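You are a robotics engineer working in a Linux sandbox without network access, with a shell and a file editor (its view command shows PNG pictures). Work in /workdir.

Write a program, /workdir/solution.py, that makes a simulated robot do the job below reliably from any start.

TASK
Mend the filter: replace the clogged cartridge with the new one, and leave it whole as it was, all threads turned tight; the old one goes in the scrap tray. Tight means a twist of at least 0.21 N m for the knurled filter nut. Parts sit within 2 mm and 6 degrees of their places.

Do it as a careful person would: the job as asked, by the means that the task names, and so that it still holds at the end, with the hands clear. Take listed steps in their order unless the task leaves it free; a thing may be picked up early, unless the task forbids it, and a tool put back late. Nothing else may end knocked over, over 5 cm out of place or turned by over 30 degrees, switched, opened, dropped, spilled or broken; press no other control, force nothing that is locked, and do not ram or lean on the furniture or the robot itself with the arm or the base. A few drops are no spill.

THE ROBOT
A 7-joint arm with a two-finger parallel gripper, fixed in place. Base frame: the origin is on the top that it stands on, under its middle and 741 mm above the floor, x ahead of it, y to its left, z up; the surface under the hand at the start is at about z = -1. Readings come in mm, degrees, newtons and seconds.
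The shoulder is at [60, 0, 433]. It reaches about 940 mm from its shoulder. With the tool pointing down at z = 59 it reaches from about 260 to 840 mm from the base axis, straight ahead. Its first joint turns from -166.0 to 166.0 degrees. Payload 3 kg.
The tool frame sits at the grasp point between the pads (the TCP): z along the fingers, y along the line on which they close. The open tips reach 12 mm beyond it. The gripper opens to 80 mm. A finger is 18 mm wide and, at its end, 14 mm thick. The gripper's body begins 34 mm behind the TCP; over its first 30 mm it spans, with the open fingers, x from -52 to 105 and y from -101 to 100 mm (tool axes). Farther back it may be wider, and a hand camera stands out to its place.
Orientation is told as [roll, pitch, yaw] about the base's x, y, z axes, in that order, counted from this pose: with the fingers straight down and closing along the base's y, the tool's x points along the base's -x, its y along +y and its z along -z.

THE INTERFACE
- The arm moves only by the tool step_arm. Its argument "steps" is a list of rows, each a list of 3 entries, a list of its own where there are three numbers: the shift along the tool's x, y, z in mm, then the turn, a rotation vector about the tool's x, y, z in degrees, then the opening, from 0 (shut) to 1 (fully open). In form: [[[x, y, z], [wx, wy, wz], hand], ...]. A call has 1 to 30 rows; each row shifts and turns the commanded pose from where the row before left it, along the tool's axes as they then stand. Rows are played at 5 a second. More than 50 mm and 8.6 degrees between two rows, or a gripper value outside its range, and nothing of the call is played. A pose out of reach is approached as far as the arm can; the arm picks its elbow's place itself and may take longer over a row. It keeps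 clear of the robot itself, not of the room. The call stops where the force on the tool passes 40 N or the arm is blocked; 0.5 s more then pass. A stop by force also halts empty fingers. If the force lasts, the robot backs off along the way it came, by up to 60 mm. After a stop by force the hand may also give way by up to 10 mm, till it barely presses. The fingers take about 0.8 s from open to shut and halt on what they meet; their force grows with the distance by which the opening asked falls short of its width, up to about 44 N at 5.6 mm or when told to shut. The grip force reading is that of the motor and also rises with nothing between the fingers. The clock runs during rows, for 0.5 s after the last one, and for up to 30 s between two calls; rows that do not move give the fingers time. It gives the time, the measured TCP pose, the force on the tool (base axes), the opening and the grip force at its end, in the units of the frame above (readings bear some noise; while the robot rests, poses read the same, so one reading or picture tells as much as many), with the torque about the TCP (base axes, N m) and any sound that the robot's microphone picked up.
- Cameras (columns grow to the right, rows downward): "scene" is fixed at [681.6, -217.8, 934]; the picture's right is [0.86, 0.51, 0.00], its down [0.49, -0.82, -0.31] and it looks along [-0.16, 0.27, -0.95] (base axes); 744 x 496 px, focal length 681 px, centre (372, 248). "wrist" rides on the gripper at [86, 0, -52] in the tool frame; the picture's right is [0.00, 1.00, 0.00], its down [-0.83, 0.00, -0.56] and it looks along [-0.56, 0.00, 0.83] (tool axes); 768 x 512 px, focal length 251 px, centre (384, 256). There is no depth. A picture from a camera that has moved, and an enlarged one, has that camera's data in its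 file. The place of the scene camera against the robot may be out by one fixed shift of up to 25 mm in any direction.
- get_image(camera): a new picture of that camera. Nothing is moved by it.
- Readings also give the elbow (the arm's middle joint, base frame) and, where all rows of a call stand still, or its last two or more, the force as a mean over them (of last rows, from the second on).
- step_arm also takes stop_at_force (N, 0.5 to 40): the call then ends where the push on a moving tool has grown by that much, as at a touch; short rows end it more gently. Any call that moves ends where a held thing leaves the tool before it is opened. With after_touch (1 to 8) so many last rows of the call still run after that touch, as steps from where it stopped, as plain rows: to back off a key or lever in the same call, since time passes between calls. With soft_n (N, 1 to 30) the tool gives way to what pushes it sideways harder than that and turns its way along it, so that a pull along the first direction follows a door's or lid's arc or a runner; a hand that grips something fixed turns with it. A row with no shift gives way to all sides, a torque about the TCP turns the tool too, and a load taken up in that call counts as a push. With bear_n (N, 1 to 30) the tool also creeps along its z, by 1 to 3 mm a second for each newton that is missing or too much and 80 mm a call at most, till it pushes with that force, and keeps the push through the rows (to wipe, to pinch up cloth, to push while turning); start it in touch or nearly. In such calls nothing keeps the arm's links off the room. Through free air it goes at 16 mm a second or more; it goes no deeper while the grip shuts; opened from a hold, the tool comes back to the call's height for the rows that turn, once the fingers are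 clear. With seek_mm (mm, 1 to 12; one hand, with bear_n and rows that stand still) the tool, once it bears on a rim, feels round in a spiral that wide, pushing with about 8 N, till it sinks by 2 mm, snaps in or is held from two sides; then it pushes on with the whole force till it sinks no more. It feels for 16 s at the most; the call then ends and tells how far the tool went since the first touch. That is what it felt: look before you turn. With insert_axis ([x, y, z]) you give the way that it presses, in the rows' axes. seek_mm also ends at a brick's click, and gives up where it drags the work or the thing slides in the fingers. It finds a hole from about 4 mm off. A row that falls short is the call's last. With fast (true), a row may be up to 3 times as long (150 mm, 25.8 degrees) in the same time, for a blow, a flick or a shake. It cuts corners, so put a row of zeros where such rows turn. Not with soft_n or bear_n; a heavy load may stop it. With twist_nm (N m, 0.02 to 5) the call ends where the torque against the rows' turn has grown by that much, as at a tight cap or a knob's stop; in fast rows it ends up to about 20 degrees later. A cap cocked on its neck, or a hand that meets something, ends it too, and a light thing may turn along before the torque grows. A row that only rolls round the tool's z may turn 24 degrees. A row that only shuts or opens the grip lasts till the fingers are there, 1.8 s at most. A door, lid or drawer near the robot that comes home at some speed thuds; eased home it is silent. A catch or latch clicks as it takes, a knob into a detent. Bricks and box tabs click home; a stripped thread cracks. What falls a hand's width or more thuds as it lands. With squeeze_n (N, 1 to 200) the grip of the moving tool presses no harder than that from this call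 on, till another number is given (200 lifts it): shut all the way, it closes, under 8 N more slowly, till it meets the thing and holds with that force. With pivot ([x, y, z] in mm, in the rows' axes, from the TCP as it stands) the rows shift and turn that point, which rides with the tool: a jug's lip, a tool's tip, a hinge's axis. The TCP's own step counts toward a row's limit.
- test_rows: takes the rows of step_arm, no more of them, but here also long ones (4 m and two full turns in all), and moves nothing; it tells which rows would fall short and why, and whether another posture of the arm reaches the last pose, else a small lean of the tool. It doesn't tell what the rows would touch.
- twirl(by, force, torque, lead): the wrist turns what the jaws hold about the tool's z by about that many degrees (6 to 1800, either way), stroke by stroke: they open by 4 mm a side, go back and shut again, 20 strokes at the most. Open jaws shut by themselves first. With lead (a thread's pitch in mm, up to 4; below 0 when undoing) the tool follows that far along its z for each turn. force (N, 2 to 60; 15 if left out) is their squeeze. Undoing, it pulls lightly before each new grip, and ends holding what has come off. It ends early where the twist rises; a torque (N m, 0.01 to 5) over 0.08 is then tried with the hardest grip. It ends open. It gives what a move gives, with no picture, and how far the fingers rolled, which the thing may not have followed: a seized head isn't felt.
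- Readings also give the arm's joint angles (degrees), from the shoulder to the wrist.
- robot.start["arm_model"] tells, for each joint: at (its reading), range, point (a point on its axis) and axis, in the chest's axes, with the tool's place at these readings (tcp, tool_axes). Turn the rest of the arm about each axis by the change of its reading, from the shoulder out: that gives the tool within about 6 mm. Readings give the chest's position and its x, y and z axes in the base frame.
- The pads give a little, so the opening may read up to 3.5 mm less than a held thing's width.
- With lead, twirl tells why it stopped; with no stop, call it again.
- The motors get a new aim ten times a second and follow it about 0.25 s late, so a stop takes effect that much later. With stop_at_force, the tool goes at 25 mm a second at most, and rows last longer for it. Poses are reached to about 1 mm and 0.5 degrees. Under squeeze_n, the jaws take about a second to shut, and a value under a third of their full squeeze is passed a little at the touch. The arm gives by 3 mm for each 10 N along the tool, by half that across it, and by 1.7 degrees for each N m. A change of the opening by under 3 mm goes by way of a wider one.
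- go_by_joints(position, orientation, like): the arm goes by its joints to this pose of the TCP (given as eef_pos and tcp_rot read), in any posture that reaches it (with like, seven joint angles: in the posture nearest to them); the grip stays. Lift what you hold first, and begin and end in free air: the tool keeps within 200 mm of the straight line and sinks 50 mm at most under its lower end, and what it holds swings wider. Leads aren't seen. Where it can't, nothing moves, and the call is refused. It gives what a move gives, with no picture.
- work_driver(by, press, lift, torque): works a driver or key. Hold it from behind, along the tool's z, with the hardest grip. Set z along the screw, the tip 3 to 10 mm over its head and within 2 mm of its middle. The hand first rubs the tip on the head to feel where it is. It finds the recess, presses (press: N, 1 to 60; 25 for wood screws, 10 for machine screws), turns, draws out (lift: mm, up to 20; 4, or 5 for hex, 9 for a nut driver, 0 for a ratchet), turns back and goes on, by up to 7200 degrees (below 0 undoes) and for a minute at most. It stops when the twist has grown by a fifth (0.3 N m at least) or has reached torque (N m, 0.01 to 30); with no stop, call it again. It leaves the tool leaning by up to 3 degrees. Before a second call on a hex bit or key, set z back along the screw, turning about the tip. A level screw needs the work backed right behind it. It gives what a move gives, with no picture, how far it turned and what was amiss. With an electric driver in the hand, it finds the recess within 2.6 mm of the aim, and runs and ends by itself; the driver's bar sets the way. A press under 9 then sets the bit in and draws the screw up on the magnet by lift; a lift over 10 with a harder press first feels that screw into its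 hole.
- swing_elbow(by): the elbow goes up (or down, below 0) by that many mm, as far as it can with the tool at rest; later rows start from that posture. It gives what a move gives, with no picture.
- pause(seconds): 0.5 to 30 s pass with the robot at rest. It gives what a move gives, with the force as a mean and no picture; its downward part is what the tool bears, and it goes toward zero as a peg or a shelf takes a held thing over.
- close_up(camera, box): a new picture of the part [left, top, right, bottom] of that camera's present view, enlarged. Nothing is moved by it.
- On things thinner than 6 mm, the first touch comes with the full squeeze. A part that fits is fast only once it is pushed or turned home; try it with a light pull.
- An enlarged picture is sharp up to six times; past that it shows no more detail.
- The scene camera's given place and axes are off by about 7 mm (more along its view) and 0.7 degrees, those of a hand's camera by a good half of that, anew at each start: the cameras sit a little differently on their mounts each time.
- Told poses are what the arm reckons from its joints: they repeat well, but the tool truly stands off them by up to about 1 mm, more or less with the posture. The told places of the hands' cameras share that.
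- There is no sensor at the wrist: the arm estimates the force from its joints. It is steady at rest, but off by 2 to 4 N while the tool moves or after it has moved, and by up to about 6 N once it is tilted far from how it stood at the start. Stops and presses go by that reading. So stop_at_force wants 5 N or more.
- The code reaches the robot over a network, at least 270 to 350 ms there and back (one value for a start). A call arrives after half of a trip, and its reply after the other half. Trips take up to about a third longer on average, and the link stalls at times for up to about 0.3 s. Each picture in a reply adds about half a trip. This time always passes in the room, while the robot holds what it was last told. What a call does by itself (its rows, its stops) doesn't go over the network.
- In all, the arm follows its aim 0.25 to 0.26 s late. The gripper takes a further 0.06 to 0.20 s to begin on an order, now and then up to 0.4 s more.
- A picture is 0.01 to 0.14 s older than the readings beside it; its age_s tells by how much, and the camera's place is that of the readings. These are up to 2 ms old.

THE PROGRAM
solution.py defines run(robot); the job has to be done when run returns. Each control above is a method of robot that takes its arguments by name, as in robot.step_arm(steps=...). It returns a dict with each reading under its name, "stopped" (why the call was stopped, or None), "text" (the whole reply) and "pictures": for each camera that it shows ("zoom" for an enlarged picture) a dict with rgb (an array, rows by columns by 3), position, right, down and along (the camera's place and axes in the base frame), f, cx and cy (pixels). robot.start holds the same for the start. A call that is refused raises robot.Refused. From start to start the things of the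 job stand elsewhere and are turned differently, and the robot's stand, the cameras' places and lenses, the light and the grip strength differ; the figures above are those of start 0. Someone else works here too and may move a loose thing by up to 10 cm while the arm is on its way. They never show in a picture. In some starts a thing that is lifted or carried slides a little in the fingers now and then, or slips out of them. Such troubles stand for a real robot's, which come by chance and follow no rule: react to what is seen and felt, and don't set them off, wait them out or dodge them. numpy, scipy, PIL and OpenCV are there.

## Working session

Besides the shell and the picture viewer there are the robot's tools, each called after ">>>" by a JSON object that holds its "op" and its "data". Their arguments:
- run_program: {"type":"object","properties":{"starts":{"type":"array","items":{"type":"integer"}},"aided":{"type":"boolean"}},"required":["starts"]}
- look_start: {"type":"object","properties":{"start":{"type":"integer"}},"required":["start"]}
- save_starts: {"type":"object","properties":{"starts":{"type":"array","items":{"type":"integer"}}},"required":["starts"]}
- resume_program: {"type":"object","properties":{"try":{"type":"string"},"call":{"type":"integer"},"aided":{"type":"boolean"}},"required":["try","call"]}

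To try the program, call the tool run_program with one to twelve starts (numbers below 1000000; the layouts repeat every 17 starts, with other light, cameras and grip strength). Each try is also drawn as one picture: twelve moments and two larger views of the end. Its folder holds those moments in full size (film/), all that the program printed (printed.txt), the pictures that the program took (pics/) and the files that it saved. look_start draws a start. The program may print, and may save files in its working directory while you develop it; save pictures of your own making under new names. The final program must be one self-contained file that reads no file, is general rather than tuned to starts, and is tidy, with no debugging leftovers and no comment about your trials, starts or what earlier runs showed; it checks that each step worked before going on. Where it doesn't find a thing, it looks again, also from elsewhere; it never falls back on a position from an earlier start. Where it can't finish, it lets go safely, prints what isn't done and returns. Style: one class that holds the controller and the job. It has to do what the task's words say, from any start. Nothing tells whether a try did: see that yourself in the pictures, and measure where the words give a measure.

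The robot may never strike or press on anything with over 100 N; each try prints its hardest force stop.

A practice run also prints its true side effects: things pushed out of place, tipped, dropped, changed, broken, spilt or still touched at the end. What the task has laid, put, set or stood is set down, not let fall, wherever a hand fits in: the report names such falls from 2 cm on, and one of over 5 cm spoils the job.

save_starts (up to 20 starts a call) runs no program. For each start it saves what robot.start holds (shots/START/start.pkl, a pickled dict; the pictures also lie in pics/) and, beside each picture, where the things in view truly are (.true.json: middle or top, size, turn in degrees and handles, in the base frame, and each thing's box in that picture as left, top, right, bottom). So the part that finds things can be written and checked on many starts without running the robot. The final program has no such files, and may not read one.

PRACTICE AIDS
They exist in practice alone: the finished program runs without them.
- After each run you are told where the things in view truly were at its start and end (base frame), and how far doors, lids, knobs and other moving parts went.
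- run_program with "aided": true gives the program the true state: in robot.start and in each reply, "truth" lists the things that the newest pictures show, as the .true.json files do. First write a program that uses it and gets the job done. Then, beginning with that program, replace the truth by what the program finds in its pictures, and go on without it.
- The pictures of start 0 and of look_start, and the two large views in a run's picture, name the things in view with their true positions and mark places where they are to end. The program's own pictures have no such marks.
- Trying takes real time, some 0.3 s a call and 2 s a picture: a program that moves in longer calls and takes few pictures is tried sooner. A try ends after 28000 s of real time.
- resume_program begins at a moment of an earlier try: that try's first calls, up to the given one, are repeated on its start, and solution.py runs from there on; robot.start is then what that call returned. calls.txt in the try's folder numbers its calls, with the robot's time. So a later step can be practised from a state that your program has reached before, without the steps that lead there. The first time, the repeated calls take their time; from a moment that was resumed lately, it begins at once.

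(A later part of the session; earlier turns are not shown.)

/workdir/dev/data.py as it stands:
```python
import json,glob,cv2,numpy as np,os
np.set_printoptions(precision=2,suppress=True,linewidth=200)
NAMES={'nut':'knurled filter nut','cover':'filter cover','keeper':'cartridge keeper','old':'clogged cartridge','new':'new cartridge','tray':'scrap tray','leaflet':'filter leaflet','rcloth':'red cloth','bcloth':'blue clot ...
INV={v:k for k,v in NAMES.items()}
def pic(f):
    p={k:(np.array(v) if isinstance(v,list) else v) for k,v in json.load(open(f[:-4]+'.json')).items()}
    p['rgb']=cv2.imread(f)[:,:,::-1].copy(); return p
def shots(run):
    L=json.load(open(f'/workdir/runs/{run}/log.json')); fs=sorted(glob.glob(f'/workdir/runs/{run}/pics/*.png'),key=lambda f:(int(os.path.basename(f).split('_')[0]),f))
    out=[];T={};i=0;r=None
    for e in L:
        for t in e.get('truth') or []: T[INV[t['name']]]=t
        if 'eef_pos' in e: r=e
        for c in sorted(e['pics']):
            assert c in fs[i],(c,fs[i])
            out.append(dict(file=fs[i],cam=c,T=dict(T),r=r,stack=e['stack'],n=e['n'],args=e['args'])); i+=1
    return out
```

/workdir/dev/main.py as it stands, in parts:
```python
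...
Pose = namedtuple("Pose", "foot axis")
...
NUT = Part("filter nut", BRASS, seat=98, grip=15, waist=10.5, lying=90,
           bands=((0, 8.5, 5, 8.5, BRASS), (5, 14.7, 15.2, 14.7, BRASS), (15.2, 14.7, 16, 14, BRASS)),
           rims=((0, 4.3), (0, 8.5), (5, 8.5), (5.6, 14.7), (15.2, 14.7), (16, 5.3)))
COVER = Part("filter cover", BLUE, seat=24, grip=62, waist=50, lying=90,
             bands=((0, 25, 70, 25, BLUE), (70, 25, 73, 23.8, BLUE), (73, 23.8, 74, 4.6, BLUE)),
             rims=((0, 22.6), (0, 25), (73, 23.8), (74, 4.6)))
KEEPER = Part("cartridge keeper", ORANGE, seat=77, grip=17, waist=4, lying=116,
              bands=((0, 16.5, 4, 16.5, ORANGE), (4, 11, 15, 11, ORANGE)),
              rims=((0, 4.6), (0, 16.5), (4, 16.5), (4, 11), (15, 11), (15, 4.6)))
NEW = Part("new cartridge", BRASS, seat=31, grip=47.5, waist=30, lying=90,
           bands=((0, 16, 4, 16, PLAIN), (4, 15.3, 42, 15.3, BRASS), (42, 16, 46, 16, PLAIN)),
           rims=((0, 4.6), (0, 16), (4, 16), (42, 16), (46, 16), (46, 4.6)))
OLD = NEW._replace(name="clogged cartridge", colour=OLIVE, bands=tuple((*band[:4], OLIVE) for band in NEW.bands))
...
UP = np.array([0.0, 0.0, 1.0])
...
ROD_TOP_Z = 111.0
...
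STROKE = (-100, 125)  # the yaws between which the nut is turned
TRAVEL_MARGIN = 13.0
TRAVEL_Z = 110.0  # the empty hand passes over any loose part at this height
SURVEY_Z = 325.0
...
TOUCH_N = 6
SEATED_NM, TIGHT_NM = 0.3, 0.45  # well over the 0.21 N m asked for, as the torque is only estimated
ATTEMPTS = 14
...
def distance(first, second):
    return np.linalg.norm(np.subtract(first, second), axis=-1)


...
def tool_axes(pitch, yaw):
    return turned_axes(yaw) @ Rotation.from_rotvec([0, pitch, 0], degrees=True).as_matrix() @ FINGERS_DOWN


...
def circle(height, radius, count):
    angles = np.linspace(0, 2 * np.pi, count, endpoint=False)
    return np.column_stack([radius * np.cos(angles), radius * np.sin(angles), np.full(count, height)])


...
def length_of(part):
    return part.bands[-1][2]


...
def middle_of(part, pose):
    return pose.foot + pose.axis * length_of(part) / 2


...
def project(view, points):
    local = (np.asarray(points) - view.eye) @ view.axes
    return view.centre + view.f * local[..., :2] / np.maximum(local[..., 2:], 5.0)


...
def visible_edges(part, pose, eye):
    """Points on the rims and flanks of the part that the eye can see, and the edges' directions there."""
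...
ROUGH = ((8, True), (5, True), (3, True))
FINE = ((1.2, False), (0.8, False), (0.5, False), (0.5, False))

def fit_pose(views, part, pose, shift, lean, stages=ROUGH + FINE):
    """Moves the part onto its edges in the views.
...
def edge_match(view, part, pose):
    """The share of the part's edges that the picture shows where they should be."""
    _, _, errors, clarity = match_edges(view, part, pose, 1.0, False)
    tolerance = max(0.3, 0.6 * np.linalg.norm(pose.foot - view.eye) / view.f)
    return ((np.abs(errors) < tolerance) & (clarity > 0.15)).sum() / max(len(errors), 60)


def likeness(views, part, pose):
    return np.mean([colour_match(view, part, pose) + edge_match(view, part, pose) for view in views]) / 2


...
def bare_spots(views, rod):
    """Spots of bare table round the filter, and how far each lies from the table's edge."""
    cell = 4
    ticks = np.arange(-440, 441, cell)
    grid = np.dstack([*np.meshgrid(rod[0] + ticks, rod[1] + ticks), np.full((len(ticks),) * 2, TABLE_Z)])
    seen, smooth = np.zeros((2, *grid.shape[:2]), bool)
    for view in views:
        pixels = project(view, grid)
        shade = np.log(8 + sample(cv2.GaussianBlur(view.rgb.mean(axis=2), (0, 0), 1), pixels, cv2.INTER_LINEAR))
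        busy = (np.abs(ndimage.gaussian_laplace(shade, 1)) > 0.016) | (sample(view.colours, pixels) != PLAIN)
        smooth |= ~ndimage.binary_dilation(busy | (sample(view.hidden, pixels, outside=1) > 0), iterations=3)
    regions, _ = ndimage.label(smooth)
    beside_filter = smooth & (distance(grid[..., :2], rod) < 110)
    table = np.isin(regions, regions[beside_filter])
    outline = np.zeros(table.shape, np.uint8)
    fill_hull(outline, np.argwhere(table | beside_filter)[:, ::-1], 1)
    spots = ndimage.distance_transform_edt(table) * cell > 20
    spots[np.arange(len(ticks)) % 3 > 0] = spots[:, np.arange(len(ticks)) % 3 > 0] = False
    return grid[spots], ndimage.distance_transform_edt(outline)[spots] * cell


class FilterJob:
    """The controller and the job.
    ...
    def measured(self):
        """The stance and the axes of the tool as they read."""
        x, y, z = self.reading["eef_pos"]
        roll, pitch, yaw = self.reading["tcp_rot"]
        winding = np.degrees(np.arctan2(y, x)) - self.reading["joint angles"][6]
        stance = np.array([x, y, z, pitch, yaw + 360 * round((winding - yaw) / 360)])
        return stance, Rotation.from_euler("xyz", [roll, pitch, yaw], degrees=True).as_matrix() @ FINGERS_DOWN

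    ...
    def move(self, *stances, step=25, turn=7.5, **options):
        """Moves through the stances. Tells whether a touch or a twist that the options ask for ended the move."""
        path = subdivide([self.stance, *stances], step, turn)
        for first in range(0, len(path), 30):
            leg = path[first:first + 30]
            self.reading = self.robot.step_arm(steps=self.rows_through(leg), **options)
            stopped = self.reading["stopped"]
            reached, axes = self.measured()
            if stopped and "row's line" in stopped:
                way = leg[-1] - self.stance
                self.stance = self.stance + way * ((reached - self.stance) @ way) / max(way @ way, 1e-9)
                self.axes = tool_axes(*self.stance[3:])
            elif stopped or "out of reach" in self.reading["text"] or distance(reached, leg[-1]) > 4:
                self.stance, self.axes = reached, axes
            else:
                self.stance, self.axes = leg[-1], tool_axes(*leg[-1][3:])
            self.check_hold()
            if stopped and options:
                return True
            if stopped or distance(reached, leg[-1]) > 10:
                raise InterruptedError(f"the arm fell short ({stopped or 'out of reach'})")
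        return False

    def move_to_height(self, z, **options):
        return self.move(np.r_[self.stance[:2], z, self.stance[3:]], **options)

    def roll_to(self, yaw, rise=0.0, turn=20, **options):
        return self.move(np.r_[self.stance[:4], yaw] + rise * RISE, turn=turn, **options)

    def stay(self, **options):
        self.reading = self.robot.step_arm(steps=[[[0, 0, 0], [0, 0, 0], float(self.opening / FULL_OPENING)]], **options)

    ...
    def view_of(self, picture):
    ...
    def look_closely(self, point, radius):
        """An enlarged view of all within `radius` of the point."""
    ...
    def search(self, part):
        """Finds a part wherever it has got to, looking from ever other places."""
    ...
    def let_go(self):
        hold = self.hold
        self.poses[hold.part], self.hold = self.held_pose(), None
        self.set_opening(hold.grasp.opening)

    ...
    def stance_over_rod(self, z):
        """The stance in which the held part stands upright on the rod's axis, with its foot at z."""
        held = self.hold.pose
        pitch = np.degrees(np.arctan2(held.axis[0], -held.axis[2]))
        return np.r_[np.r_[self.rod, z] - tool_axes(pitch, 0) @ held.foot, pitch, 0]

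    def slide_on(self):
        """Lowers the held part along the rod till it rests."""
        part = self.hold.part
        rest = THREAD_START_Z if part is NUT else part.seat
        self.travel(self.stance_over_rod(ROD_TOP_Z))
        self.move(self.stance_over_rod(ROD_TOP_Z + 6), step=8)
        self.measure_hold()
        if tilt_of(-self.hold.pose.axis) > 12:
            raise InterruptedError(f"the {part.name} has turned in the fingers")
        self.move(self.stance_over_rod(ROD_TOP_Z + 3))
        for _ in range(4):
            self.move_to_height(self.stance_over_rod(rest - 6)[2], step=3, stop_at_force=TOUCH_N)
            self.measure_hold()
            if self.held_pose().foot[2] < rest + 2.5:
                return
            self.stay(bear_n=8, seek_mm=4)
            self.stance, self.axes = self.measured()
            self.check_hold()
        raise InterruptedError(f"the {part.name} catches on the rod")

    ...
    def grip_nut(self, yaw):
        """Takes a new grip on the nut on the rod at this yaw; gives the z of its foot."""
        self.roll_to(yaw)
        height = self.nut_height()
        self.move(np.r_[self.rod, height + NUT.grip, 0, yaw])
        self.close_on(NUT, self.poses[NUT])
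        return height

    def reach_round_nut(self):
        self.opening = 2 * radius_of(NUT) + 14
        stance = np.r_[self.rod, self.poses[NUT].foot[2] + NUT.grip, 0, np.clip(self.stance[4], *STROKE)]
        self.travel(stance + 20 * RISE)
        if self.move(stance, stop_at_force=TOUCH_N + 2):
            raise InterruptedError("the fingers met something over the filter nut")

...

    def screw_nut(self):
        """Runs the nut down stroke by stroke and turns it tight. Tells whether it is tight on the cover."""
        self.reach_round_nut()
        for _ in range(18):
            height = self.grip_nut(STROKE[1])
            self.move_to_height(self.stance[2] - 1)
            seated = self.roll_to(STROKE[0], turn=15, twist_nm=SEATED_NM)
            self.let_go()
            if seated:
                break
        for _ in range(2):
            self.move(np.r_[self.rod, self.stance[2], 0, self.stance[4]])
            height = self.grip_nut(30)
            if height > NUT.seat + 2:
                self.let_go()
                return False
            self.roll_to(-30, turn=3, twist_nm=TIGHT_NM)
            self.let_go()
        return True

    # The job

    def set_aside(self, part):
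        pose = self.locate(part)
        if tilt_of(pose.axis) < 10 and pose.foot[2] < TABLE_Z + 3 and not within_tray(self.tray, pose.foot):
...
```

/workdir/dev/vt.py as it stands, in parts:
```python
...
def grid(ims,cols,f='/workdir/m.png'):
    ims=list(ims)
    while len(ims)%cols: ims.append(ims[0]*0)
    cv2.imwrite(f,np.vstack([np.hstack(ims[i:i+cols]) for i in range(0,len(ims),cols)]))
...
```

View /workdir/m.png

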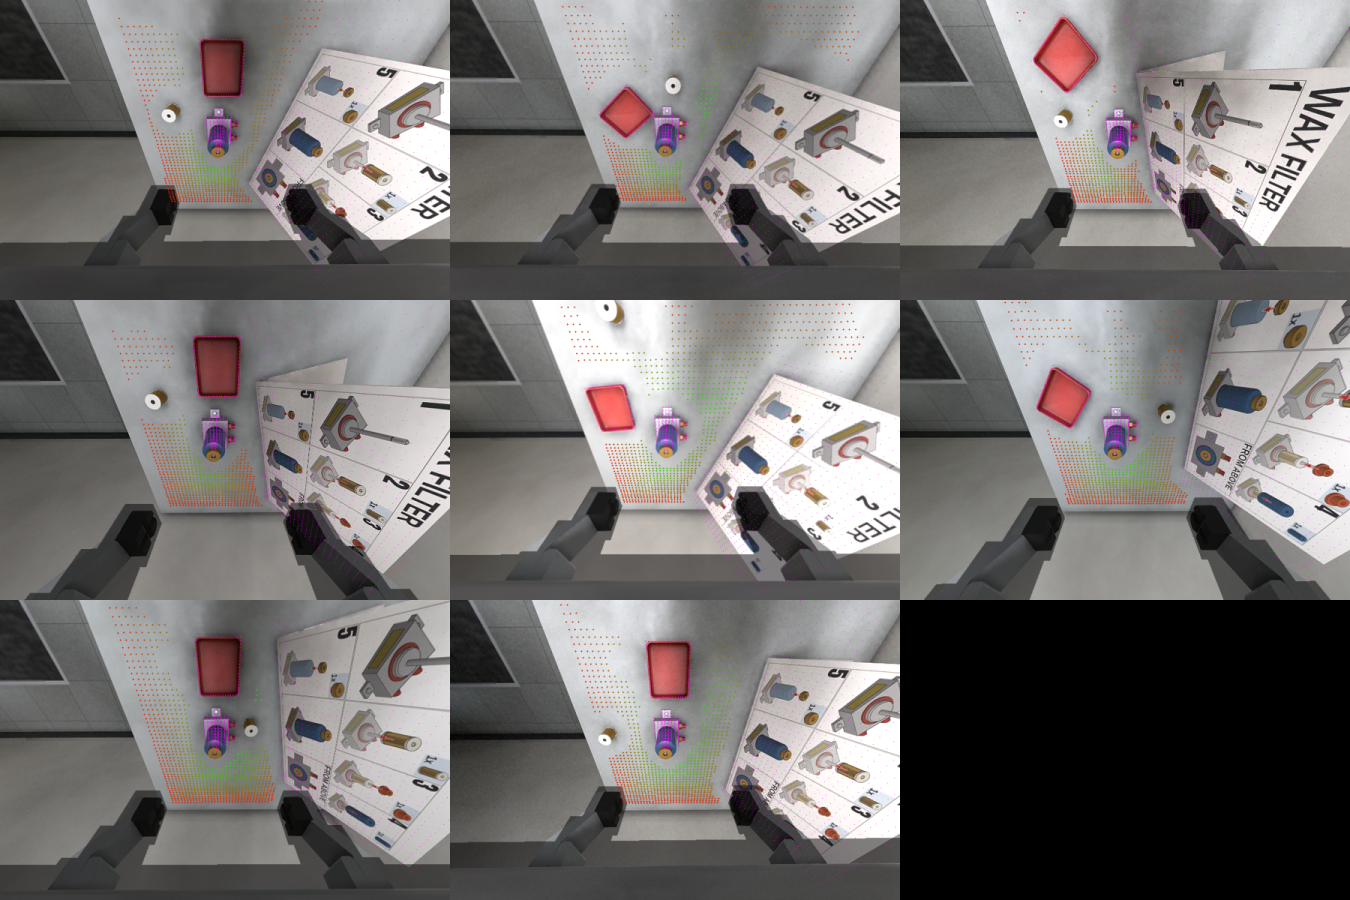

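>>> {"op": "run_program", "data": {"starts": [0], "aided": true}}

```text
start 0: the program ran to its end; ended at 803 s after 481 calls; force stops 0; side effects: none; picture: runs/011_start0/film.png
truly, at the start (base frame, mm): new cartridge middle [553.0, -78.0, 22.0], turned 94.0 degrees; filter cover middle [610.0, 39.0, 61.0], turned 0.0 degrees; knurled filter nut middle [610.0, 39.0, 106.0], turned 0.0 degrees; scrap tray top [460.0, 49.0, 3.0], turned 180.0 degrees; scrap tray middle [460.0, 49.0, 10.0], turned 0.0 degrees; red cloth middle [241.0, -47.0, 16.0], its own corners [[302.0, -57.0, -1.0], [230.0, -118.0, 1.0], [193.0, -23.0, -1.0], [192.0, -45.0, 59.0]], 20% lying open; filter leaflet middle [648.0, 293.0, 131.0], turned -16.0 degrees; blue cloth middle [241.0, 128.0, 15.0], its own corners [[238.0, 183.0, -1.0], [208.0, 139.0, -1.0], [244.0, 48.0, 1.0], [312.0, 134.0, 0.0]], 24% lying open
truly, at the end (base frame, mm): filter cover middle [611.0, 38.0, 61.0], turned -3.0 degrees; knurled filter nut middle [610.0, 39.0, 106.0], turned -60.0 degrees; clogged cartridge middle [460.0, 49.0, 26.0], turned 30.0 degrees; scrap tray top [460.0, 49.0, 3.0], turned -180.0 degrees; scrap tray middle [460.0, 49.0, 10.0], turned 0.0 degrees; filter leaflet middle [648.0, 293.0, 131.0], turned -16.0 degrees; blue cloth middle [241.0, 128.0, 15.0], its own corners [[238.0, 183.0, -1.0], [208.0, 139.0, -1.0], [244.0, 48.0, 1.0], [312.0, 134.0, 0.0]], 24% lying open; red cloth middle [241.0, -47.0, 16.0], its own corners [[302.0, -57.0, -1.0], [230.0, -118.0, 1.0], [193.0, -23.0, -1.0], [192.0, -45.0, 59.0]], 20% lying open
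Trying again: the cartridge keeper slipped out of the fingers.
The filter is mended.
```

```bash
cd /workdir && grep -v "close_on\|let_go" runs/011_start0/trace.txt | sed 's/filter //; s/cartridge //; s/  */ /g' | cut -c1-200
```

```text
0 t0 > survey 
mount [-5.8 3. -4. -0.1 0.4 0. ] rod [610.4 40.4] leaflet 984 spots 754 tray [461.2 50.3 0. ]
20 t30 > search new cartridge
32 t52 examine new like 0.01 NONE | true [590.0, -35.0, 22.0] 0
44 t74 examine new like 0.74 mid [590. -33. 21.9] tilt 0.8 | err [-0. 2. -0.1] 0
47 t80 confirm nut like 0.89 mid [609.2 40.1 106.3] tilt 0.6 | err [-0.8 1.1 0.3] 0
47 t80 > unscrew_nut 
51 t86 confirm nut like 0.88 mid [610.3 40.9 106.6] tilt 0.5 | err [0.3 1.9 0.6] 0
57 t97 confirm nut like 0.86 mid [610.4 40.8 107.6] tilt 0.3 | err [0.4 1.8 0.6] 0
63 t108 confirm nut like 0.86 mid [610.4 40.9 108.2] tilt 0.1 | err [0.4 1.9 0.2] 0
69 t120 confirm nut like 0.87 mid [610.5 40.8 109. ] tilt 0.1 | err [0.5 1.8 1. ] 0
75 t131 confirm nut like 0.88 mid [610.4 40.7 109.7] tilt 0.2 | err [0.4 1.7 0.7] 0
81 t143 confirm nut like 0.89 mid [610.4 40.7 110.6] tilt 0.1 | err [0.4 1.7 0.6] 0
87 t154 confirm nut like 0.89 mid [610.5 41.2 111.4] tilt 0.3 | err [0.5 2.2 0.4] 0
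93 t165 confirm nut like 0.89 mid [610.3 40.9 112.2] tilt 0.3 | err [0.3 1.9 0.2] 0
101 t179 confirm nut like 0.89 mid [610.5 41.3 112.9] tilt 0.1 | err [0.5 2.3 0.9] 0
109 t194 confirm nut like 0.86 mid [610.3 40.9 114. ] tilt 0.1 | err [0.3 1.9 1. ] 0
114 t202 confirm nut like 0.88 mid [610.3 40.4 122. ] tilt 1.3 | err [ 0.3 2.4 -0. ] 1
114 t202 > set_down 
123 t216 confirm nut like 0.91 mid [709.3 -27.7 6.9] tilt 0.9 | err [ 0.3 1.3 -0.1] 0
126 t219 confirm cover like 0.90 mid [610.2 40.4 60.8] tilt 0.1 | err [ 0.2 1.4 -0.2] 0
126 t219 > take cover
130 t225 confirm cover like 0.66 mid [610.2 40.2 57. ] tilt 0.2 | err [ 0.2 1.2 -4. ] 0
133 t228 confirm cover like 0.68 mid [610.2 40.1 68.7] tilt 1.3 | err [ 0.2 1.1 -2.3] 0
133 t228 > set_down 
142 t241 confirm cover like 0.92 mid [518.6 151.6 35.3] tilt 0.2 | err [-0.4 1.6 -0.7] 0
144 t244 confirm keeper like 0.86 mid [610.3 40. 84.6] tilt 0.1 | err [0.3 1. 0.6] 0
144 t244 > take keeper
148 t249 confirm keeper like 0.89 mid [610. 40.4 83.9] tilt 0.1 | err [-0. 1.4 -0.1] 0
152 t254 confirm keeper like 0.80 mid [609.8 40.5 93.6] tilt 0.3 | err [-0.2 1.5 -0.4] 0
152 t254 > set_down 
161 t266 confirm keeper like 0.98 mid [712.4 103.4 6. ] tilt 0.1 | err [ 0.4 1.4 -0. ] 0
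164 t271 confirm clogged like 0.82 mid [610.2 40.6 53.6] tilt 0.2 | err [ 0.2 1.6 -0.4] 0
164 t271 > locate_tray 
166 t273 > take clogged cartridge
170 t278 confirm clogged like 0.82 mid [610.1 40.4 53.6] tilt 0.1 | err [ 0.1 1.4 -0.4] 0
173 t282 confirm clogged like 0.84 mid [610. 40.7 63. ] tilt 0.1 | err [-0. 1.7 -0. ] 0
173 t282 > set_down 
182 t294 confirm clogged like 0.85 mid [460.1 50.4 25.8] tilt 0.1 | err [ 0.1 1.4 -0.2] 0
182 t294 > locate_tray 
187 t300 confirm new like 0.86 mid [590. -33.1 21.6] tilt 0.1 | err [-0. 1.9 -0.4] 0
187 t300 > take new cartridge
192 t308 confirm new like 0.87 mid [590.1 -32.9 21.9] tilt 0.2 | err [ 0.1 2.1 -0.1] 0
196 t312 confirm new like 0.90 mid [589.2 -32.6 32. ] tilt 0.1 | err [ 0.2 1.4 -0. ] 0
196 t312 > slide_on 
199 t316 confirm new like 0.89 mid [610.8 41.1 139.3] tilt 0.1 | err [-0.2 2.1 0.3] 0
202 t319 confirm new like 0.90 mid [612.2 39.7 134. ] tilt 1.5 | err [0.2 1.7 0. ] 2
203 t333 SEEK 
205 t334 confirm new like 0.84 mid [610.3 40.2 54.2] tilt 0.6 | err [0.3 1.2 0.2] 1
209 t338 confirm new like 0.85 mid [610.4 40.2 53.8] tilt 0.2 | err [ 0.4 1.2 -0.2] 0
211 t341 confirm keeper like 0.97 mid [712.4 103.6 5.8] tilt 0.1 | err [ 0.4 1.6 -0.2] 0
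211 t341 > take keeper
216 t348 confirm keeper like 0.97 mid [712.3 103.7 6.1] tilt 0.0 | err [0.3 1.7 0.1] 0
220 t352 confirm keeper like 0.98 mid [711.9 103.7 15.7] tilt 0.1 | err [-0.1 1.7 -0.3] 0
220 t352 > slide_on 
222 t357 EXC the keeper slipped out of the fingers at [644.7 61. 117.3 -0.3 20.3]
222 t357 > free_hand 
223 t358 > search keeper
235 t378 examine keeper like 0.84 mid [691.2 90.6 6.3] tilt 0.9 | err [0.2 1.6 0.3] 0
235 t378 > take keeper
240 t386 confirm keeper like 0.98 mid [691.2 90.6 6.3] tilt 0.1 | err [0.2 1.6 0.3] 0
243 t390 confirm keeper like 0.97 mid [691.1 90.9 16.1] tilt 0.2 | err [0.1 1.9 0.1] 0
243 t390 > slide_on 
247 t395 confirm keeper like 0.96 mid [609.2 41.2 122.5] tilt 0.3 | err [0.2 2.2 0.5] 0
250 t400 confirm keeper like 0.91 mid [610.1 40. 84.2] tilt 0.6 | err [0.1 1. 0.2] 0
254 t405 confirm keeper like 0.87 mid [610. 40.4 84. ] tilt 0.2 | err [-0. 1.4 0. ] 0
256 t407 confirm cover like 0.94 mid [518.4 152.3 35.3] tilt 0.3 | err [-0.6 2.3 -0.7] 0
256 t407 > take cover
260 t412 confirm cover like 0.67 mid [518.8 152.3 32.8] tilt 1.5 | err [-0.2 2.3 -3.2] 0
263 t416 confirm cover like 0.70 mid [518.4 152.7 42.6] tilt 1.7 | err [ 0.4 1.7 -2.4] 0
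263 t416 > slide_on 
267 t421 confirm cover like 0.55 mid [609.8 40.2 145.8] tilt 6.4 | err [ 0.8 1.2 -11.2] 2
270 t427 confirm cover like 0.60 mid [609.3 40.1 110.4] tilt 3.7 | err [-0.7 2.1 -9.6] 8
271 t436 SEEK topped in row 1: it sank and bears again, or is held from two sides; the commanded pose is now the measured one
273 t438 confirm cover like 0.63 mid [607.9 40.7 58.2] tilt 4.6 | err [ -0.1 1.7 -10.8] 4
277 t442 confirm cover like 0.90 mid [608.2 40.7 68.2] tilt 2.4 | err [0.2 1.7 0.2] 2
277 t442 > take cover
281 t447 confirm cover like 0.67 mid [608.2 40.6 66.7] tilt 1.5 | err [ 0.2 1.6 -1.3] 2
284 t450 confirm cover like 0.68 mid [608.2 41.1 77.4] tilt 1.9 | err [ 0.2 2.1 -1.6] 2
284 t450 > slide_on 
288 t455 confirm cover like 0.62 mid [609.8 40.6 145.6] tilt 8.5 | err [-0.2 1.6 -9.4] 1
291 t463 confirm cover like 0.60 mid [611.6 38.4 68. ] tilt 1.9 | err [ -0.4 1.4 -11. ] 8
292 t474 SEEK topped in row 1: it sank and bears again, or is held from two sides; the commanded pose is now the measured one
294 t476 confirm cover like 0.62 mid [607.8 40.4 58.3] tilt 4.2 | err [ -0.2 1.4 -10.7] 4
298 t480 confirm cover like 0.91 mid [608. 40.6 68.3] tilt 2.7 | err [-0. 1.6 -0.7] 3
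298 t480 > take cover
302 t484 confirm cover like 0.67 mid [607.9 40.4 67.4] tilt 2.1 | err [-0.1 1.4 -1.6] 3
305 t488 confirm cover like 0.66 mid [608.3 40.9 77. ] tilt 2.1 | err [ 0.3 1.9 -1. ] 2
305 t488 > slide_on 
309 t493 confirm cover like 0.61 mid [610.7 40. 145.9] tilt 8.5 | err [ 0.7 2. -9.1] 0
312 t499 confirm cover like 0.57 mid [610.8 38.5 108.7] tilt 2.3 | err [ -0.2 1.5 -11.3] 9
313 t507 SEEK topped in row 1: it sank and bears again, or is held from two sides; the commanded pose is now the measured one
315 t508 confirm cover like 0.62 mid [607.5 40.2 58.4] tilt 4.8 | err [ -0.5 1.2 -10.6] 4
319 t513 confirm cover like 0.92 mid [607.8 40.3 68.3] tilt 2.8 | err [-0.2 1.3 -0.7] 3
319 t513 > take cover
323 t518 confirm cover like 0.68 mid [607.9 40.4 66.5] tilt 1.9 | err [-0.1 1.4 -2.5] 3
326 t522 confirm cover like 0.85 mid [608.6 41.6 77.5] tilt 3.0 | err [ 0.6 1.6 -0.5] 3
326 t522 > slide_on 
330 t526 confirm cover like 0.63 mid [610.5 41.3 145. ] tilt 9.2 | err [ 0.5 1.3 -8. ] 0
333 t535 confirm cover like 0.59 mid [611.5 38.5 70.2] tilt 4.4 | err [-0.5 1.5 -8.8] 9
334 t546 SEEK topped in row 1: it sank and bears again, or is held from two sides; the commanded pose is now the measured one
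336 t547 confirm cover like 0.60 mid [607.7 40.2 58.2] tilt 4.2 | err [ -0.3 1.2 -10.8] 4
340 t551 confirm cover like 0.91 mid [607.9 40.2 68.2] tilt 2.7 | err [-0.1 1.2 -0.8] 3
340 t551 > take cover
344 t556 confirm cover like 0.66 mid [607.8 40.2 66.3] tilt 2.3 | err [-0.2 1.2 -2.7] 3
347 t560 confirm cover like 0.67 mid [607.9 40.7 76.8] tilt 2.3 | err [-0.1 1.7 -1.2] 3
347 t560 > slide_on 
351 t564 confirm cover like 0.59 mid [610. 40.6 148.2] tilt 5.3 | err [ 0. 1.6 -6.8] 1
354 t573 confirm cover like 0.67 mid [611.9 39.3 75.5] tilt 4.0 | err [-0.1 1.3 -3.5] 6
355 t579 SEEK topped in row 1: it sank and bears again, or is held from two sides; the commanded pose is now the measured one
357 t580 confirm cover like 0.69 mid [607.9 40.3 66.5] tilt 3.2 | err [ 0.9 2.3 -2.5] 5
358 t592 SEEK 1.0]] stopped in row 1: it sank and bears again, or is held from two sides; the commanded pose is now the measured one
360 t593 confirm cover like 0.70 mid [607.8 39.8 66.9] tilt 2.1 | err [-0.2 1.8 -2.1] 3
361 t606 SEEK topped in row 1: it sank and bears again, or is held from two sides; the commanded pose is now the measured one
363 t607 confirm cover like 0.66 mid [610.8 40.2 59.7] tilt 1.1 | err [-0.2 1.2 -1.3] 0
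367 t611 confirm cover like 0.91 mid [610.7 40.1 60.7] tilt 0.1 | err [-0.3 2.1 -0.3] 0
369 t614 confirm nut like 0.88 mid [709.2 -27.3 6.8] tilt 1.1 | err [ 0.2 1.7 -0.2] 0
369 t614 > take nut
373 t618 confirm nut like 0.87 mid [708.9 -27.4 7. ] tilt 0.9 | err [-0.1 1.6 0. ] 0
376 t622 confirm nut like 0.85 mid [709.9 -26.9 15.7] tilt 1.1 | err [ 0.9 1.1 -0.3] 0
376 t622 > slide_on 
379 t626 confirm nut like 0.89 mid [610.9 40.8 124.8] tilt 0.7 | err [ 0.9 1.8 -0.2] 1
382 t629 confirm nut like 0.88 mid [610.7 40.7 113.2] tilt 1.4 | err [ 0.7 1.7 -0.8] 0
387 t637 confirm nut like 0.85 mid [610.7 40.6 113.6] tilt 0.9 | err [0.7 1.6 0.6] 0
387 t637 > screw_nut 
391 t644 confirm nut like 0.82 mid [611.2 40. 114. ] tilt 0.6 | err [1.2 1. 1. ] 0
395 t653 twist 0.3 False yaw -100.3 tq 0.08 grip 44.1
398 t657 confirm nut like 0.85 mid [611. 40.1 113.3] tilt 0.6 | err [1. 1.1 1.3] 0
402 t665 twist 0.3 False yaw -100.1 tq 0.18 grip 43.6
405 t670 confirm nut like 0.85 mid [610.9 40.5 112.4] tilt 0.6 | err [0.9 1.5 0.4] 0
409 t680 twist 0.3 False yaw -100.0 tq 0.09 grip 43.7
412 t684 confirm nut like 0.84 mid [611.1 40.2 112. ] tilt 0.4 | err [1.1 1.2 1. ] 0
416 t694 twist 0.3 False yaw -100.2 tq 0.15 grip 43.7
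419 t699 confirm nut like 0.87 mid [610.9 40.4 110.8] tilt 0.5 | err [0.9 1.4 0.8] 0
423 t708 twist 0.3 False yaw -99.7 tq 0.09 grip 44.1
426 t712 confirm nut like 0.86 mid [610.8 40.4 110.3] tilt 0.5 | err [0.8 1.4 1.3] 0
430 t720 twist 0.3 False yaw -100.0 tq 0.15 grip 43.5
433 t725 confirm nut like 0.85 mid [611. 40.2 109.4] tilt 0.4 | err [1. 1.2 1.4] 0
437 t734 twist 0.3 False yaw -99.8 tq 0.09 grip 44.3
440 t739 confirm nut like 0.90 mid [610.9 40.5 108.6] tilt 0.4 | err [0.9 1.5 0.6] 0
444 t748 twist 0.3 False yaw -99.8 tq 0.06 grip 44.2
447 t752 confirm nut like 0.85 mid [610.8 40.5 107.9] tilt 0.8 | err [0.8 1.5 0.9] 0
451 t761 twist 0.3 False yaw -99.6 tq 0.13 grip 44.4
454 t765 confirm nut like 0.83 mid [611.2 40.4 107.1] tilt 0.3 | err [1.2 1.4 1.1] 0
458 t771 twist 0.3 True yaw 68.3 tq 0.02 grip 43.6
462 t775 confirm nut like 0.87 mid [609.5 40.4 106.4] tilt 0.4 | err [-0.5 1.4 0.4] 0
465 t782 twist 0.45 True yaw 11.4 tq 0.17 grip 44.4
469 t785 confirm nut like 0.82 mid [609.5 40.1 106.7] tilt 0.4 | err [-0.5 1.1 0.7] 0
472 t791 twist 0.45 True yaw 14.4 tq -0.02 grip 44.3
476 t795 confirm clogged like 0.86 mid [460.1 50.5 25.7] tilt 0.1 | err [ 0.1 1.5 -0.3] 0
476 t795 > locate_tray 
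479 t798 > free_hand 
```

```bash
cd /workdir && grep -h tighten runs/009*/printed.txt | paste - -; cd dev; cat > dv.py <<'E'
from data import *
import main
from main import *
from vt import tool,grid
PART={'nut':NUT,'cover':COVER,'keeper':KEEPER,'new':NEW,'old':OLD}
def log(run): return json.load(open(f'/workdir/runs/{run}/log.json'))
def job(run):
    L=log(run); j=FilterJob.__new__(FilterJob); j.cast=np.array(L[0]['cast']); j.mount=np.array(L[0]['mount']); j.rod=np.array(L[0]['rod']); return j
def view(j,e):
    j.reading=e['r']; return j.view_of(pic(e['file']))
def draw(v,items,size=400,whole=False,cls=False):
    im=np.clip(v.rgb[:,:,::-1]*1.3,0,255).astype(np.uint8).copy()
    if cls: im=np.array([[128,128,128],[0,0,255],[0,120,255],[0,220,220],[0,120,60],[255,0,0]],np.uint8)[v.colours]
    im[v.hidden>0]//=2
    allp=np.vstack([project(v,visible_edges(s,p,v.eye)[0]) for s,p in items]+[np.empty((0,2))])
    if whole: c=np.array([384,256]); h=300
    else: c=(allp.min(0)+allp.max(0))/2; h=(allp.max(0)-allp.min(0)).max()*.6+4
    k=size/2/h
    im=cv2.warpAffine(im,np.array([[k,0,size/2-k*c[0]],[0,k,size/2-k*c[1]]]),(size,size))
    for q in (allp-c)*k+size/2: cv2.circle(im,tuple(np.round(np.clip(q,-1e4,1e4)*16).astype(int)),8,(0,255,0),-1,cv2.LINE_AA,4)
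    return im
def rows(run,a,b):
    for e in log(run)[a:b+1]:
        if 'eef_pos' in e: print(e['n'],e['time'],e['eef_pos'],e['tcp_rot'],e['ft_force'],e['width'],e['args'],e['rows'],(e['stopped'] or '')[:50],e['stack'][:3])
E
python3 - <<'E'
from dv import *
run='011_start0'; rows(run,196,203); rows(run,244,249); rows(run,377,381)
j=job(run); S={e['n']:e for e in shots(run)}; ims=[]
for n in (260,267):
    e=S[n]; v=view(j,e); p=Pose(np.array(e['T']['cover']['centre'])+[0,1.5,-37],UP)
    q=fit_pose([v],COVER,p,5,10,ROUGH); ims+=[draw(v,[(COVER,p)],480),draw(v,[(COVER,q)],480,cls=True)]
grid(ims,4)
E
```

```text
tighten 0.45 True 15.7 -0.07 -41.0 -58.0 41.5 False	tighten 0.8 False -44.5 0.16 -58.0 -61.0 44.0 False
tighten 0.45 True 27.0 -0.08 -98.0 -108.0 41.3 False	tighten 0.8 False -43.7 0.47 -108.0 -118.0 41.3 False
tighten 0.45 True 19.8 0.12 -103.0 -115.0 33.2 False	tighten 0.8 False -44.5 0.24 -115.0 -120.0 32.9 False
tighten 0.45 True 21.4 -0.02 -75.0 -79.0 41.2 False	tighten 0.8 False -44.3 0.43 -79.0 -80.0 40.5 False
tighten 0.45 True 29.1 -0.39 168.0 164.0 37.8 False	tighten 0.8 False -43.5 0.28 165.0 161.0 38.0 False
tighten 0.45 True 17.6 -0.19 -163.0 -177.0 42.0 False	tighten 0.8 False -44.1 0.36 -177.0 173.0 41.9 False
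197 315.3 [610.8, 40.2, 170.7] [0.1, 0.2, -0.1] [1.2, 0.8, -0.3] 30.5 {} 9  ['move', 'travel', 'slide_on']
198 316.3 [611.2, 40.1, 163.5] [0.1, 0.2, 0.1] [1.8, 0.0, 0.3] 30.5 {} 1  ['move', 'slide_on', 'fit']
200 317.9 [612.0, 39.2, 160.9] [0.1, 0.2, 0.1] [-0.1, 0.5, 0.2] 30.5 {} 1  ['move', 'slide_on', 'fit']
201 319.4 [612.4, 38.8, 157.9] [0.1, 0.2, 0.1] [0.4, -0.2, 0.4] 30.5 {'stop_at_force': 6} 30 stopped in row 3: the force on the tool changed by ['move', 'move_to_height', 'slide_on']
203 332.6 [610.5, 39.7, 77.9] [0.1, 0.2, 0.1] [-2.6, 1.2, 1.8] 30.5 {'bear_n': 8, 'seek_mm': 4} 1  ['stay', 'slide_on', 'fit']
244 391.4 [690.6, 90.1, 30.2] [0.0, 0.0, 59.8] [0.7, 0.0, -0.8] 29.4 {} 1  ['move', 'travel', 'slide_on']
245 394.1 [609.3, 40.7, 137.7] [0.0, 0.5, -0.1] [0.6, -0.1, -0.2] 29.4 {} 9  ['move', 'travel', 'slide_on']
246 395.1 [609.0, 40.6, 130.3] [0.0, 0.5, 0.0] [1.0, -0.1, 0.0] 29.4 {} 1  ['move', 'slide_on', 'fit']
248 396.7 [609.6, 39.4, 127.8] [0.0, 0.5, 0.0] [1.1, -0.5, 0.8] 29.4 {} 1  ['move', 'slide_on', 'fit']
249 400.5 [610.0, 39.6, 91.1] [0.0, 0.5, 0.0] [0.8, -0.1, 0.4] 29.4 {'stop_at_force': 6} 15 stopped in row 15: the force on the tool changed b ['move', 'move_to_height', 'slide_on']
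377 624.6 [609.4, 39.8, 138.9] [-0.2, 0.6, 0.1] [0.9, -0.3, -0.6] 29.4 {} 7  ['move', 'travel', 'slide_on']
378 625.7 [610.1, 39.9, 132.7] [-0.1, 0.6, 0.1] [1.6, -0.4, 0.2] 29.4 {} 1  ['move', 'slide_on', 'fit']
380 627.1 [610.0, 39.8, 130.0] [0.1, 1.4, 0.1] [1.6, -0.3, -0.3] 29.4 {} 1  ['move', 'slide_on', 'fit']
381 629.0 [609.6, 40.0, 121.0] [0.0, 1.3, 0.1] [0.8, -0.7, 0.6] 29.4 {'stop_at_force': 6} 5 stopped in row 5: the force on the tool changed by ['move', 'move_to_height', 'slide_on']
```

View /workdir/m.png

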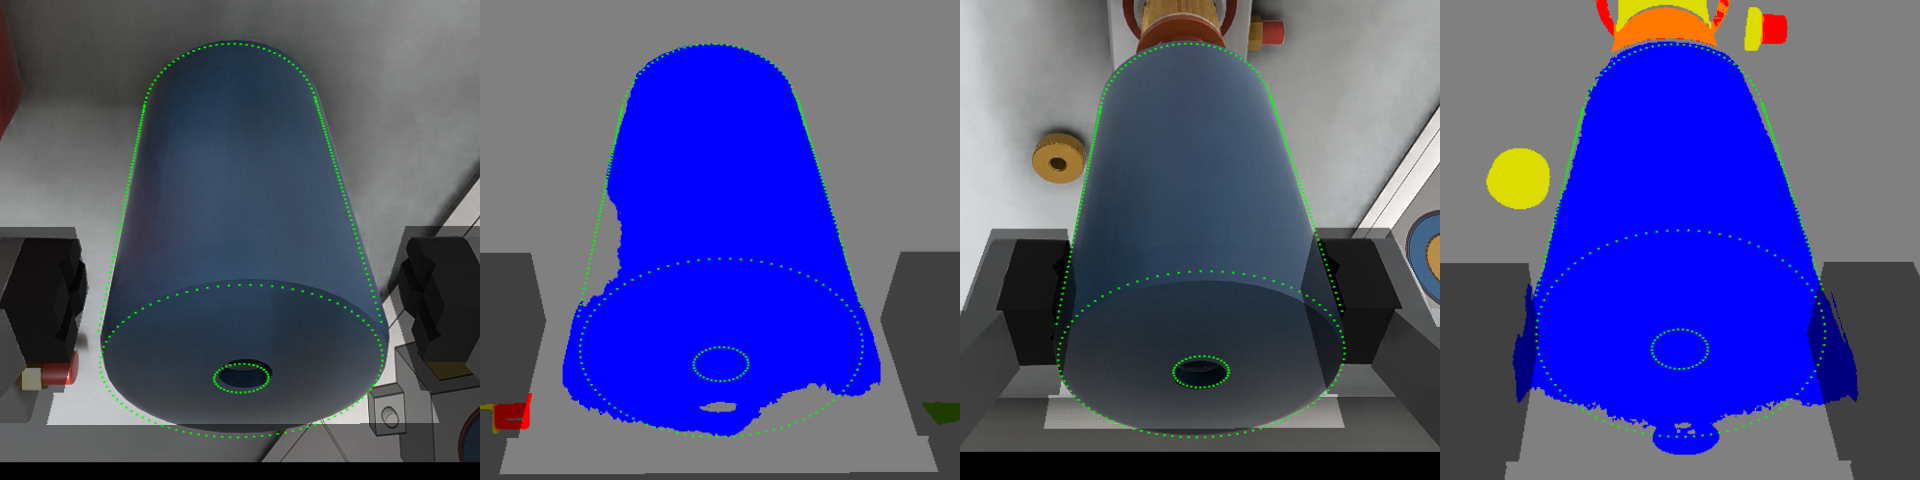

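```bash
cd /workdir && cat dev/main.py > solution.py && cat >> solution.py <<'E'

def run(robot):
    np.set_printoptions(precision=2,suppress=True,linewidth=200)
    j=FilterJob(robot); j.move(np.array([640,-120,330,0,0.])); j.move_to_height(180)
    for tw in (.03,.06,.1,.15,.2,.25):
        o=[]
        for turn in (3,15):
            j.roll_to(30); j.stay(); a=j.reading['ft_torque'][2]; st=j.roll_to(-30,turn=turn,twist_nm=tw); o.append((st,a,j.reading['ft_torque'][2],j.reading['tcp_rot'][2]))
        print(tw,o)
    j.roll_to(0)
    for dx,dy in ((-60,0),(60,0),(0,60),(0,-60)):
        j.move(np.array([640+dx,-120+dy,150,0,0.])); j.move(np.array([640,-120,180,0,0.])); o=[(j.measured()[0]-j.stance)[:4]]
        for z,st in ((173,8),(170,3),(167,3),(160,3),(145,3)):
            j.move_to_height(z,step=st); o.append((j.measured()[0]-j.stance)[:2])
        print(*o)
E
```

```text
(no output)
```

>>> {"op": "run_program", "data": {"starts": [0,5], "aided": true}}

```text
start 0: the program ran to its end; ended at 107 s after 67 calls; force stops 0; side effects: none; picture: runs/012_start0/film.png
truly, at the start (base frame, mm): new cartridge middle [553.0, -78.0, 22.0], turned 94.0 degrees; filter cover middle [610.0, 39.0, 61.0], turned 0.0 degrees; knurled filter nut middle [610.0, 39.0, 106.0], turned 0.0 degrees; scrap tray top [460.0, 49.0, 3.0], turned 180.0 degrees; scrap tray middle [460.0, 49.0, 10.0], turned 0.0 degrees; red cloth middle [241.0, -47.0, 16.0], its own corners [[302.0, -57.0, -1.0], [230.0, -118.0, 1.0], [193.0, -23.0, -1.0], [192.0, -45.0, 59.0]], 20% lying open; filter leaflet middle [648.0, 293.0, 131.0], turned -16.0 degrees; blue cloth middle [241.0, 128.0, 15.0], its own corners [[238.0, 183.0, -1.0], [208.0, 139.0, -1.0],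 [244.0, 48.0, 1.0], [312.0, 134.0, 0.0]], 24% lying open
truly, at the end (base frame, mm): new cartridge middle [553.0, -78.0, 22.0], turned 94.0 degrees; filter cover middle [610.0, 39.0, 61.0], turned 0.0 degrees; knurled filter nut middle [610.0, 39.0, 106.0], turned 0.0 degrees; scrap tray middle [460.0, 49.0, 10.0], turned 0.0 degrees; filter leaflet middle [648.0, 293.0, 131.0], turned -16.0 degrees; red cloth middle [241.0, -47.0, 16.0], its own corners [[302.0, -57.0, -1.0], [230.0, -118.0, 1.0], [193.0, -23.0, -1.0], [192.0, -45.0, 59.0]], 20% lying open
0.03 [(True, 0.08, 0.16, 28.1), (True, 0.05, 0.03, 26.9)]
0.06 [(True, 0.08, 0.09, -13.9), (True, -0.13, -0.17, 10.9)]
0.1 [(True, 0.02, 0.07, 25.2), (True, 0.08, 0.11, -21.3)]
0.15 [(True, 0.01, 0.16, -14.5), (False, 0.14, 0.1, -30.3)]
0.2 [(True, -0.18, 0.11, -6.2), (False, 0.05, 0.04, -30.2)]
0.25 [(False, 0.01, 0.18, -30.0), (False, 0.06, 0.03, -30.3)]
[-0.1  0.   0.3  0.4] [-0.2  0. ] [ 0.2 -0.1] [-0.2 -0.2] [-0.6  0.1] [-0.2  0. ]
[-0.8  0.   0.3  0.1] [-0.6  0.3] [-0.1  0.1] [-0.2  0.1] [-0.3  0. ] [-0.5  0.1]
[-0.1 -0.3  1.   0.1] [ 0.1 -0.4] [0.1 0. ] [ 0.  -0.1] [-0.1 -0.2] [-0.5 -0.1]
[0.1 0.3 1.3 0. ] [0.1 0.1] [0.1 0.1] [0.1 0.3] [-0.1  0.2] [0.  0.3]

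start 5: the program ran to its end; ended at 113 s after 67 calls; force stops 0; side effects: none; picture: runs/012_start5/film.png
truly, at the start (base frame, mm): new cartridge middle [668.0, -38.0, 22.0], turned 154.0 degrees; filter cover middle [760.0, 89.0, 61.0], turned 0.0 degrees; knurled filter nut middle [760.0, 89.0, 106.0], turned 0.0 degrees; scrap tray top [610.0, 99.0, 3.0], turned 180.0 degrees; blue cloth middle [391.0, 178.0, 15.0], its own corners [[388.0, 233.0, -1.0], [358.0, 189.0, -1.0], [394.0, 98.0, 1.0], [462.0, 184.0, 0.0]], 24% lying open; scrap tray middle [610.0, 99.0, 10.0], turned 0.0 degrees; red cloth middle [391.0, 3.0, 16.0], its own corners [[452.0, -7.0, -1.0], [380.0, -68.0, 1.0], [343.0, 27.0, -1.0], [342.0, 5.0, 59.0]], 20% lying open
truly, at the end (base frame, mm): new cartridge middle [668.0, -38.0, 22.0], turned 154.0 degrees; filter cover middle [760.0, 89.0, 61.0], turned 0.0 degrees; knurled filter nut middle [760.0, 89.0, 106.0], turned 0.0 degrees; scrap tray top [610.0, 99.0, 3.0], turned 180.0 degrees; scrap tray middle [610.0, 99.0, 10.0], turned 0.0 degrees; red cloth middle [391.0, 3.0, 16.0], its own corners [[452.0, -7.0, -1.0], [380.0, -68.0, 1.0], [343.0, 27.0, -1.0], [342.0, 5.0, 59.0]], 20% lying open; blue cloth middle [391.0, 178.0, 15.0], its own corners [[388.0, 233.0, -1.0], [358.0, 189.0, -1.0], [394.0, 98.0, 1.0], [462.0, 184.0, 0.0]], 24% lying open
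0.03 [(True, -0.02, -0.11, 4.7), (False, -0.17, 0.01, -30.1)]
0.06 [(True, -0.05, -0.02, 20.8), (False, -0.2, -0.15, -30.3)]
0.1 [(True, 0.01, -0.02, -9.1), (False, -0.15, -0.02, -30.1)]
0.15 [(False, -0.2, -0.13, -30.2), (False, -0.1, -0.04, -30.4)]
0.2 [(False, -0.05, -0.06, -30.2), (False, -0.06, 0.05, -30.2)]
0.25 [(False, -0.03, -0.14, -30.2), (False, -0.12, -0.01, -30.7)]
[0.  0.4 0.1 0.2] [0.4 0.3] [0.2 0.2] [0.3 0.3] [0.3 0.3] [0.1 0.7]
[-0.3  0.5  0.3 -0.1] [0.4 0.4] [0.4 0.7] [0.2 0.6] [0.5 0.7] [0.1 0.3]
[0.  0.2 0.6 0. ] [0.1 0.2] [0.1 0.2] [0.1 0.3] [-0.1  0.4] [-0.1  0.8]
[-0.4  0.1  0.8  0.1] [0.2 0.3] [0.3 0.2] [-0.1  0.4] [0.  0.4] [0.  0.2]
```

```bash
cd /workdir/dev && cat > ed.py <<'E'
import re
class Ed:
    def __init__(s,f='/workdir/dev/main.py'): s.f=f; s.s=open(f).read()
    def rep(s,a,b):
        assert s.s.count(a)==1,(s.s.count(a),a)
        s.s=s.s.replace(a,b)
    def fn(s,name,new):
        m=re.search(r'^( *)def '+name+r'\(.*?(?=^\n+(?: {0,4}(?:def|#|class) |[A-Z]))' if False else r'^( *)def '+name+r'\(',s.s,re.M); assert m,name
        ind=len(m.group(1)); lines=s.s[m.start():].split('\n'); n=1
        while n<len(lines) and (not lines[n].strip() or len(lines[n])-len(lines[n].lstrip())>ind): n+=1
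        while not lines[n-1].strip(): n-=1
        s.s=s.s[:m.start()]+'\n'.join(([new.strip('\n')] if new else [])+lines[n+(not new):])
    def save(s): open(s.f,'w').write(s.s)
E
python3 - <<'E'
from ed import *
e=Ed()
e.rep('''                self.stance, self.axes = leg[-1], tool_axes(*leg[-1][3:])
''','''                self.stance = leg[-1] + DRIFT_GAIN * (reached - leg[-1])
                both = Rotation.from_matrix([tool_axes(*leg[-1][3:]), axes])
                self.axes = both.mean([1 - DRIFT_GAIN, DRIFT_GAIN]).as_matrix()
''')
e.rep("TRAVEL_MARGIN = 13.0\n","DRIFT_GAIN = 0.3  # how far each move draws the reckoned commanded pose toward the measured one\nTRAVEL_MARGIN = 13.0\n")
e.rep("SEATED_NM, TIGHT_NM = 0.3, 0.45  # well over the 0.21 N m asked for, as the torque is only estimated","SEATED_NM, TIGHT_NM, FINAL_NM = 0.35, 0.42, 0.58  # well over the 0.21 N m asked for, as the torque is only estimated")
e.rep("FINE = (","NEAR = ((4, False), (3, False), (2, False))\nFINE = (")
e.fn('confirm','''
    def confirm(self, part, pose, lean=3):
        """The exact pose of a part that is about in the given one, or None where a close look doesn't show it so."""
        views = [self.look_closely(middle_of(part, pose), 0.45 * length_of(part) + 24)]
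        fits = [fit_pose(views, part, pose, 5, lean, first + FINE) for first in (ROUGH, NEAR, NEAR[2:])]
        found = max(fits, key=lambda fit: edge_match(views[0], part, fit))
        close = distance(middle_of(part, found), middle_of(part, pose)) < 12
        return found if close and likeness(views, part, found) > 0.55 else None
''')
e.rep("        self.move(self.stance_over_rod(ROD_TOP_Z + 3))\n","        self.move(self.stance + self.stance_over_rod(ROD_TOP_Z + 3) - self.measured()[0])\n")
e.fn('screw_nut','''
    def screw_nut(self):
        """Runs the nut down stroke by stroke and turns it tight. Gives False if it binds above the cover."""
        self.reach_round_nut()
        stops = 0
        for _ in range(22):
            on_cover = self.grip_nut(60 if stops else STROKE[1]) < NUT.seat + 2
            if stops and on_cover:
                if self.roll_to(0, turn=3, twist_nm=TIGHT_NM):
                    self.let_go()
                    self.grip_nut(30)
                    self.roll_to(-15, turn=3, twist_nm=FINAL_NM)
                    self.let_go()
                    return True
                stops = 0
            elif stops < 2:
                self.move_to_height(self.stance[2] - 1)
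                stops = stops + 1 if self.roll_to(STROKE[0], turn=15, twist_nm=SEATED_NM) else 0
            else:
                self.let_go()
                return False
            self.let_go()
        raise RuntimeError("the filter nut doesn't turn tight")
''')
e.rep('''    beside_filter = smooth & (distance(grid[..., :2], rod) < 110)
    table = np.isin(regions, regions[beside_filter])
''','''    between = np.clip(grid[..., :2] @ rod / (rod @ rod), 0, 1)[..., None] * rod  # robot and filter share the table
    table = np.isin(regions, regions[smooth & (distance(grid[..., :2], between) < 100)])
''')
e.rep("np.argwhere(table | beside_filter)","np.argwhere(table)")
e.rep("* cell > 20","* cell > 14")
e.save()
E
cat > tr.sh <<'E'
#!/bin/bash
# short trace: mishaps and doubtful fits only
for d in "$@"; do echo "== $d $(tail -1 $d/trace.txt | cut -d' ' -f1,2) | $(tail -1 $d/printed.txt | cut -c1-90)"; python3 - $d/trace.txt <<'P'
import sys,re
for l in open(sys.argv[1]):
    l=re.sub(' +',' ',l.strip()).replace('filter ','').replace('cartridge ','')
    m=re.search(r'like (-?[\d.]+)',l); e=re.search(r'err \[(.*)\]',l)
    bad=(m and float(m.group(1))<.72) or (e and max(abs(float(x)) for x in e.group(1).split())>3)
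    if bad or any(k in l for k in('EXC','examine','HEARD','DROP','nudge')): print('  ',l[:150])
    elif 'SEEK' in l: print('  ',l[:l.index('SEEK')+4])
    elif 'twist' in l and '0.35 False' not in l: print('  ',l,end=';')
print()
P
done
E
chmod +x tr.sh; cat main.py devwrap.py > ../solution.py
```

```text
(no output)
```

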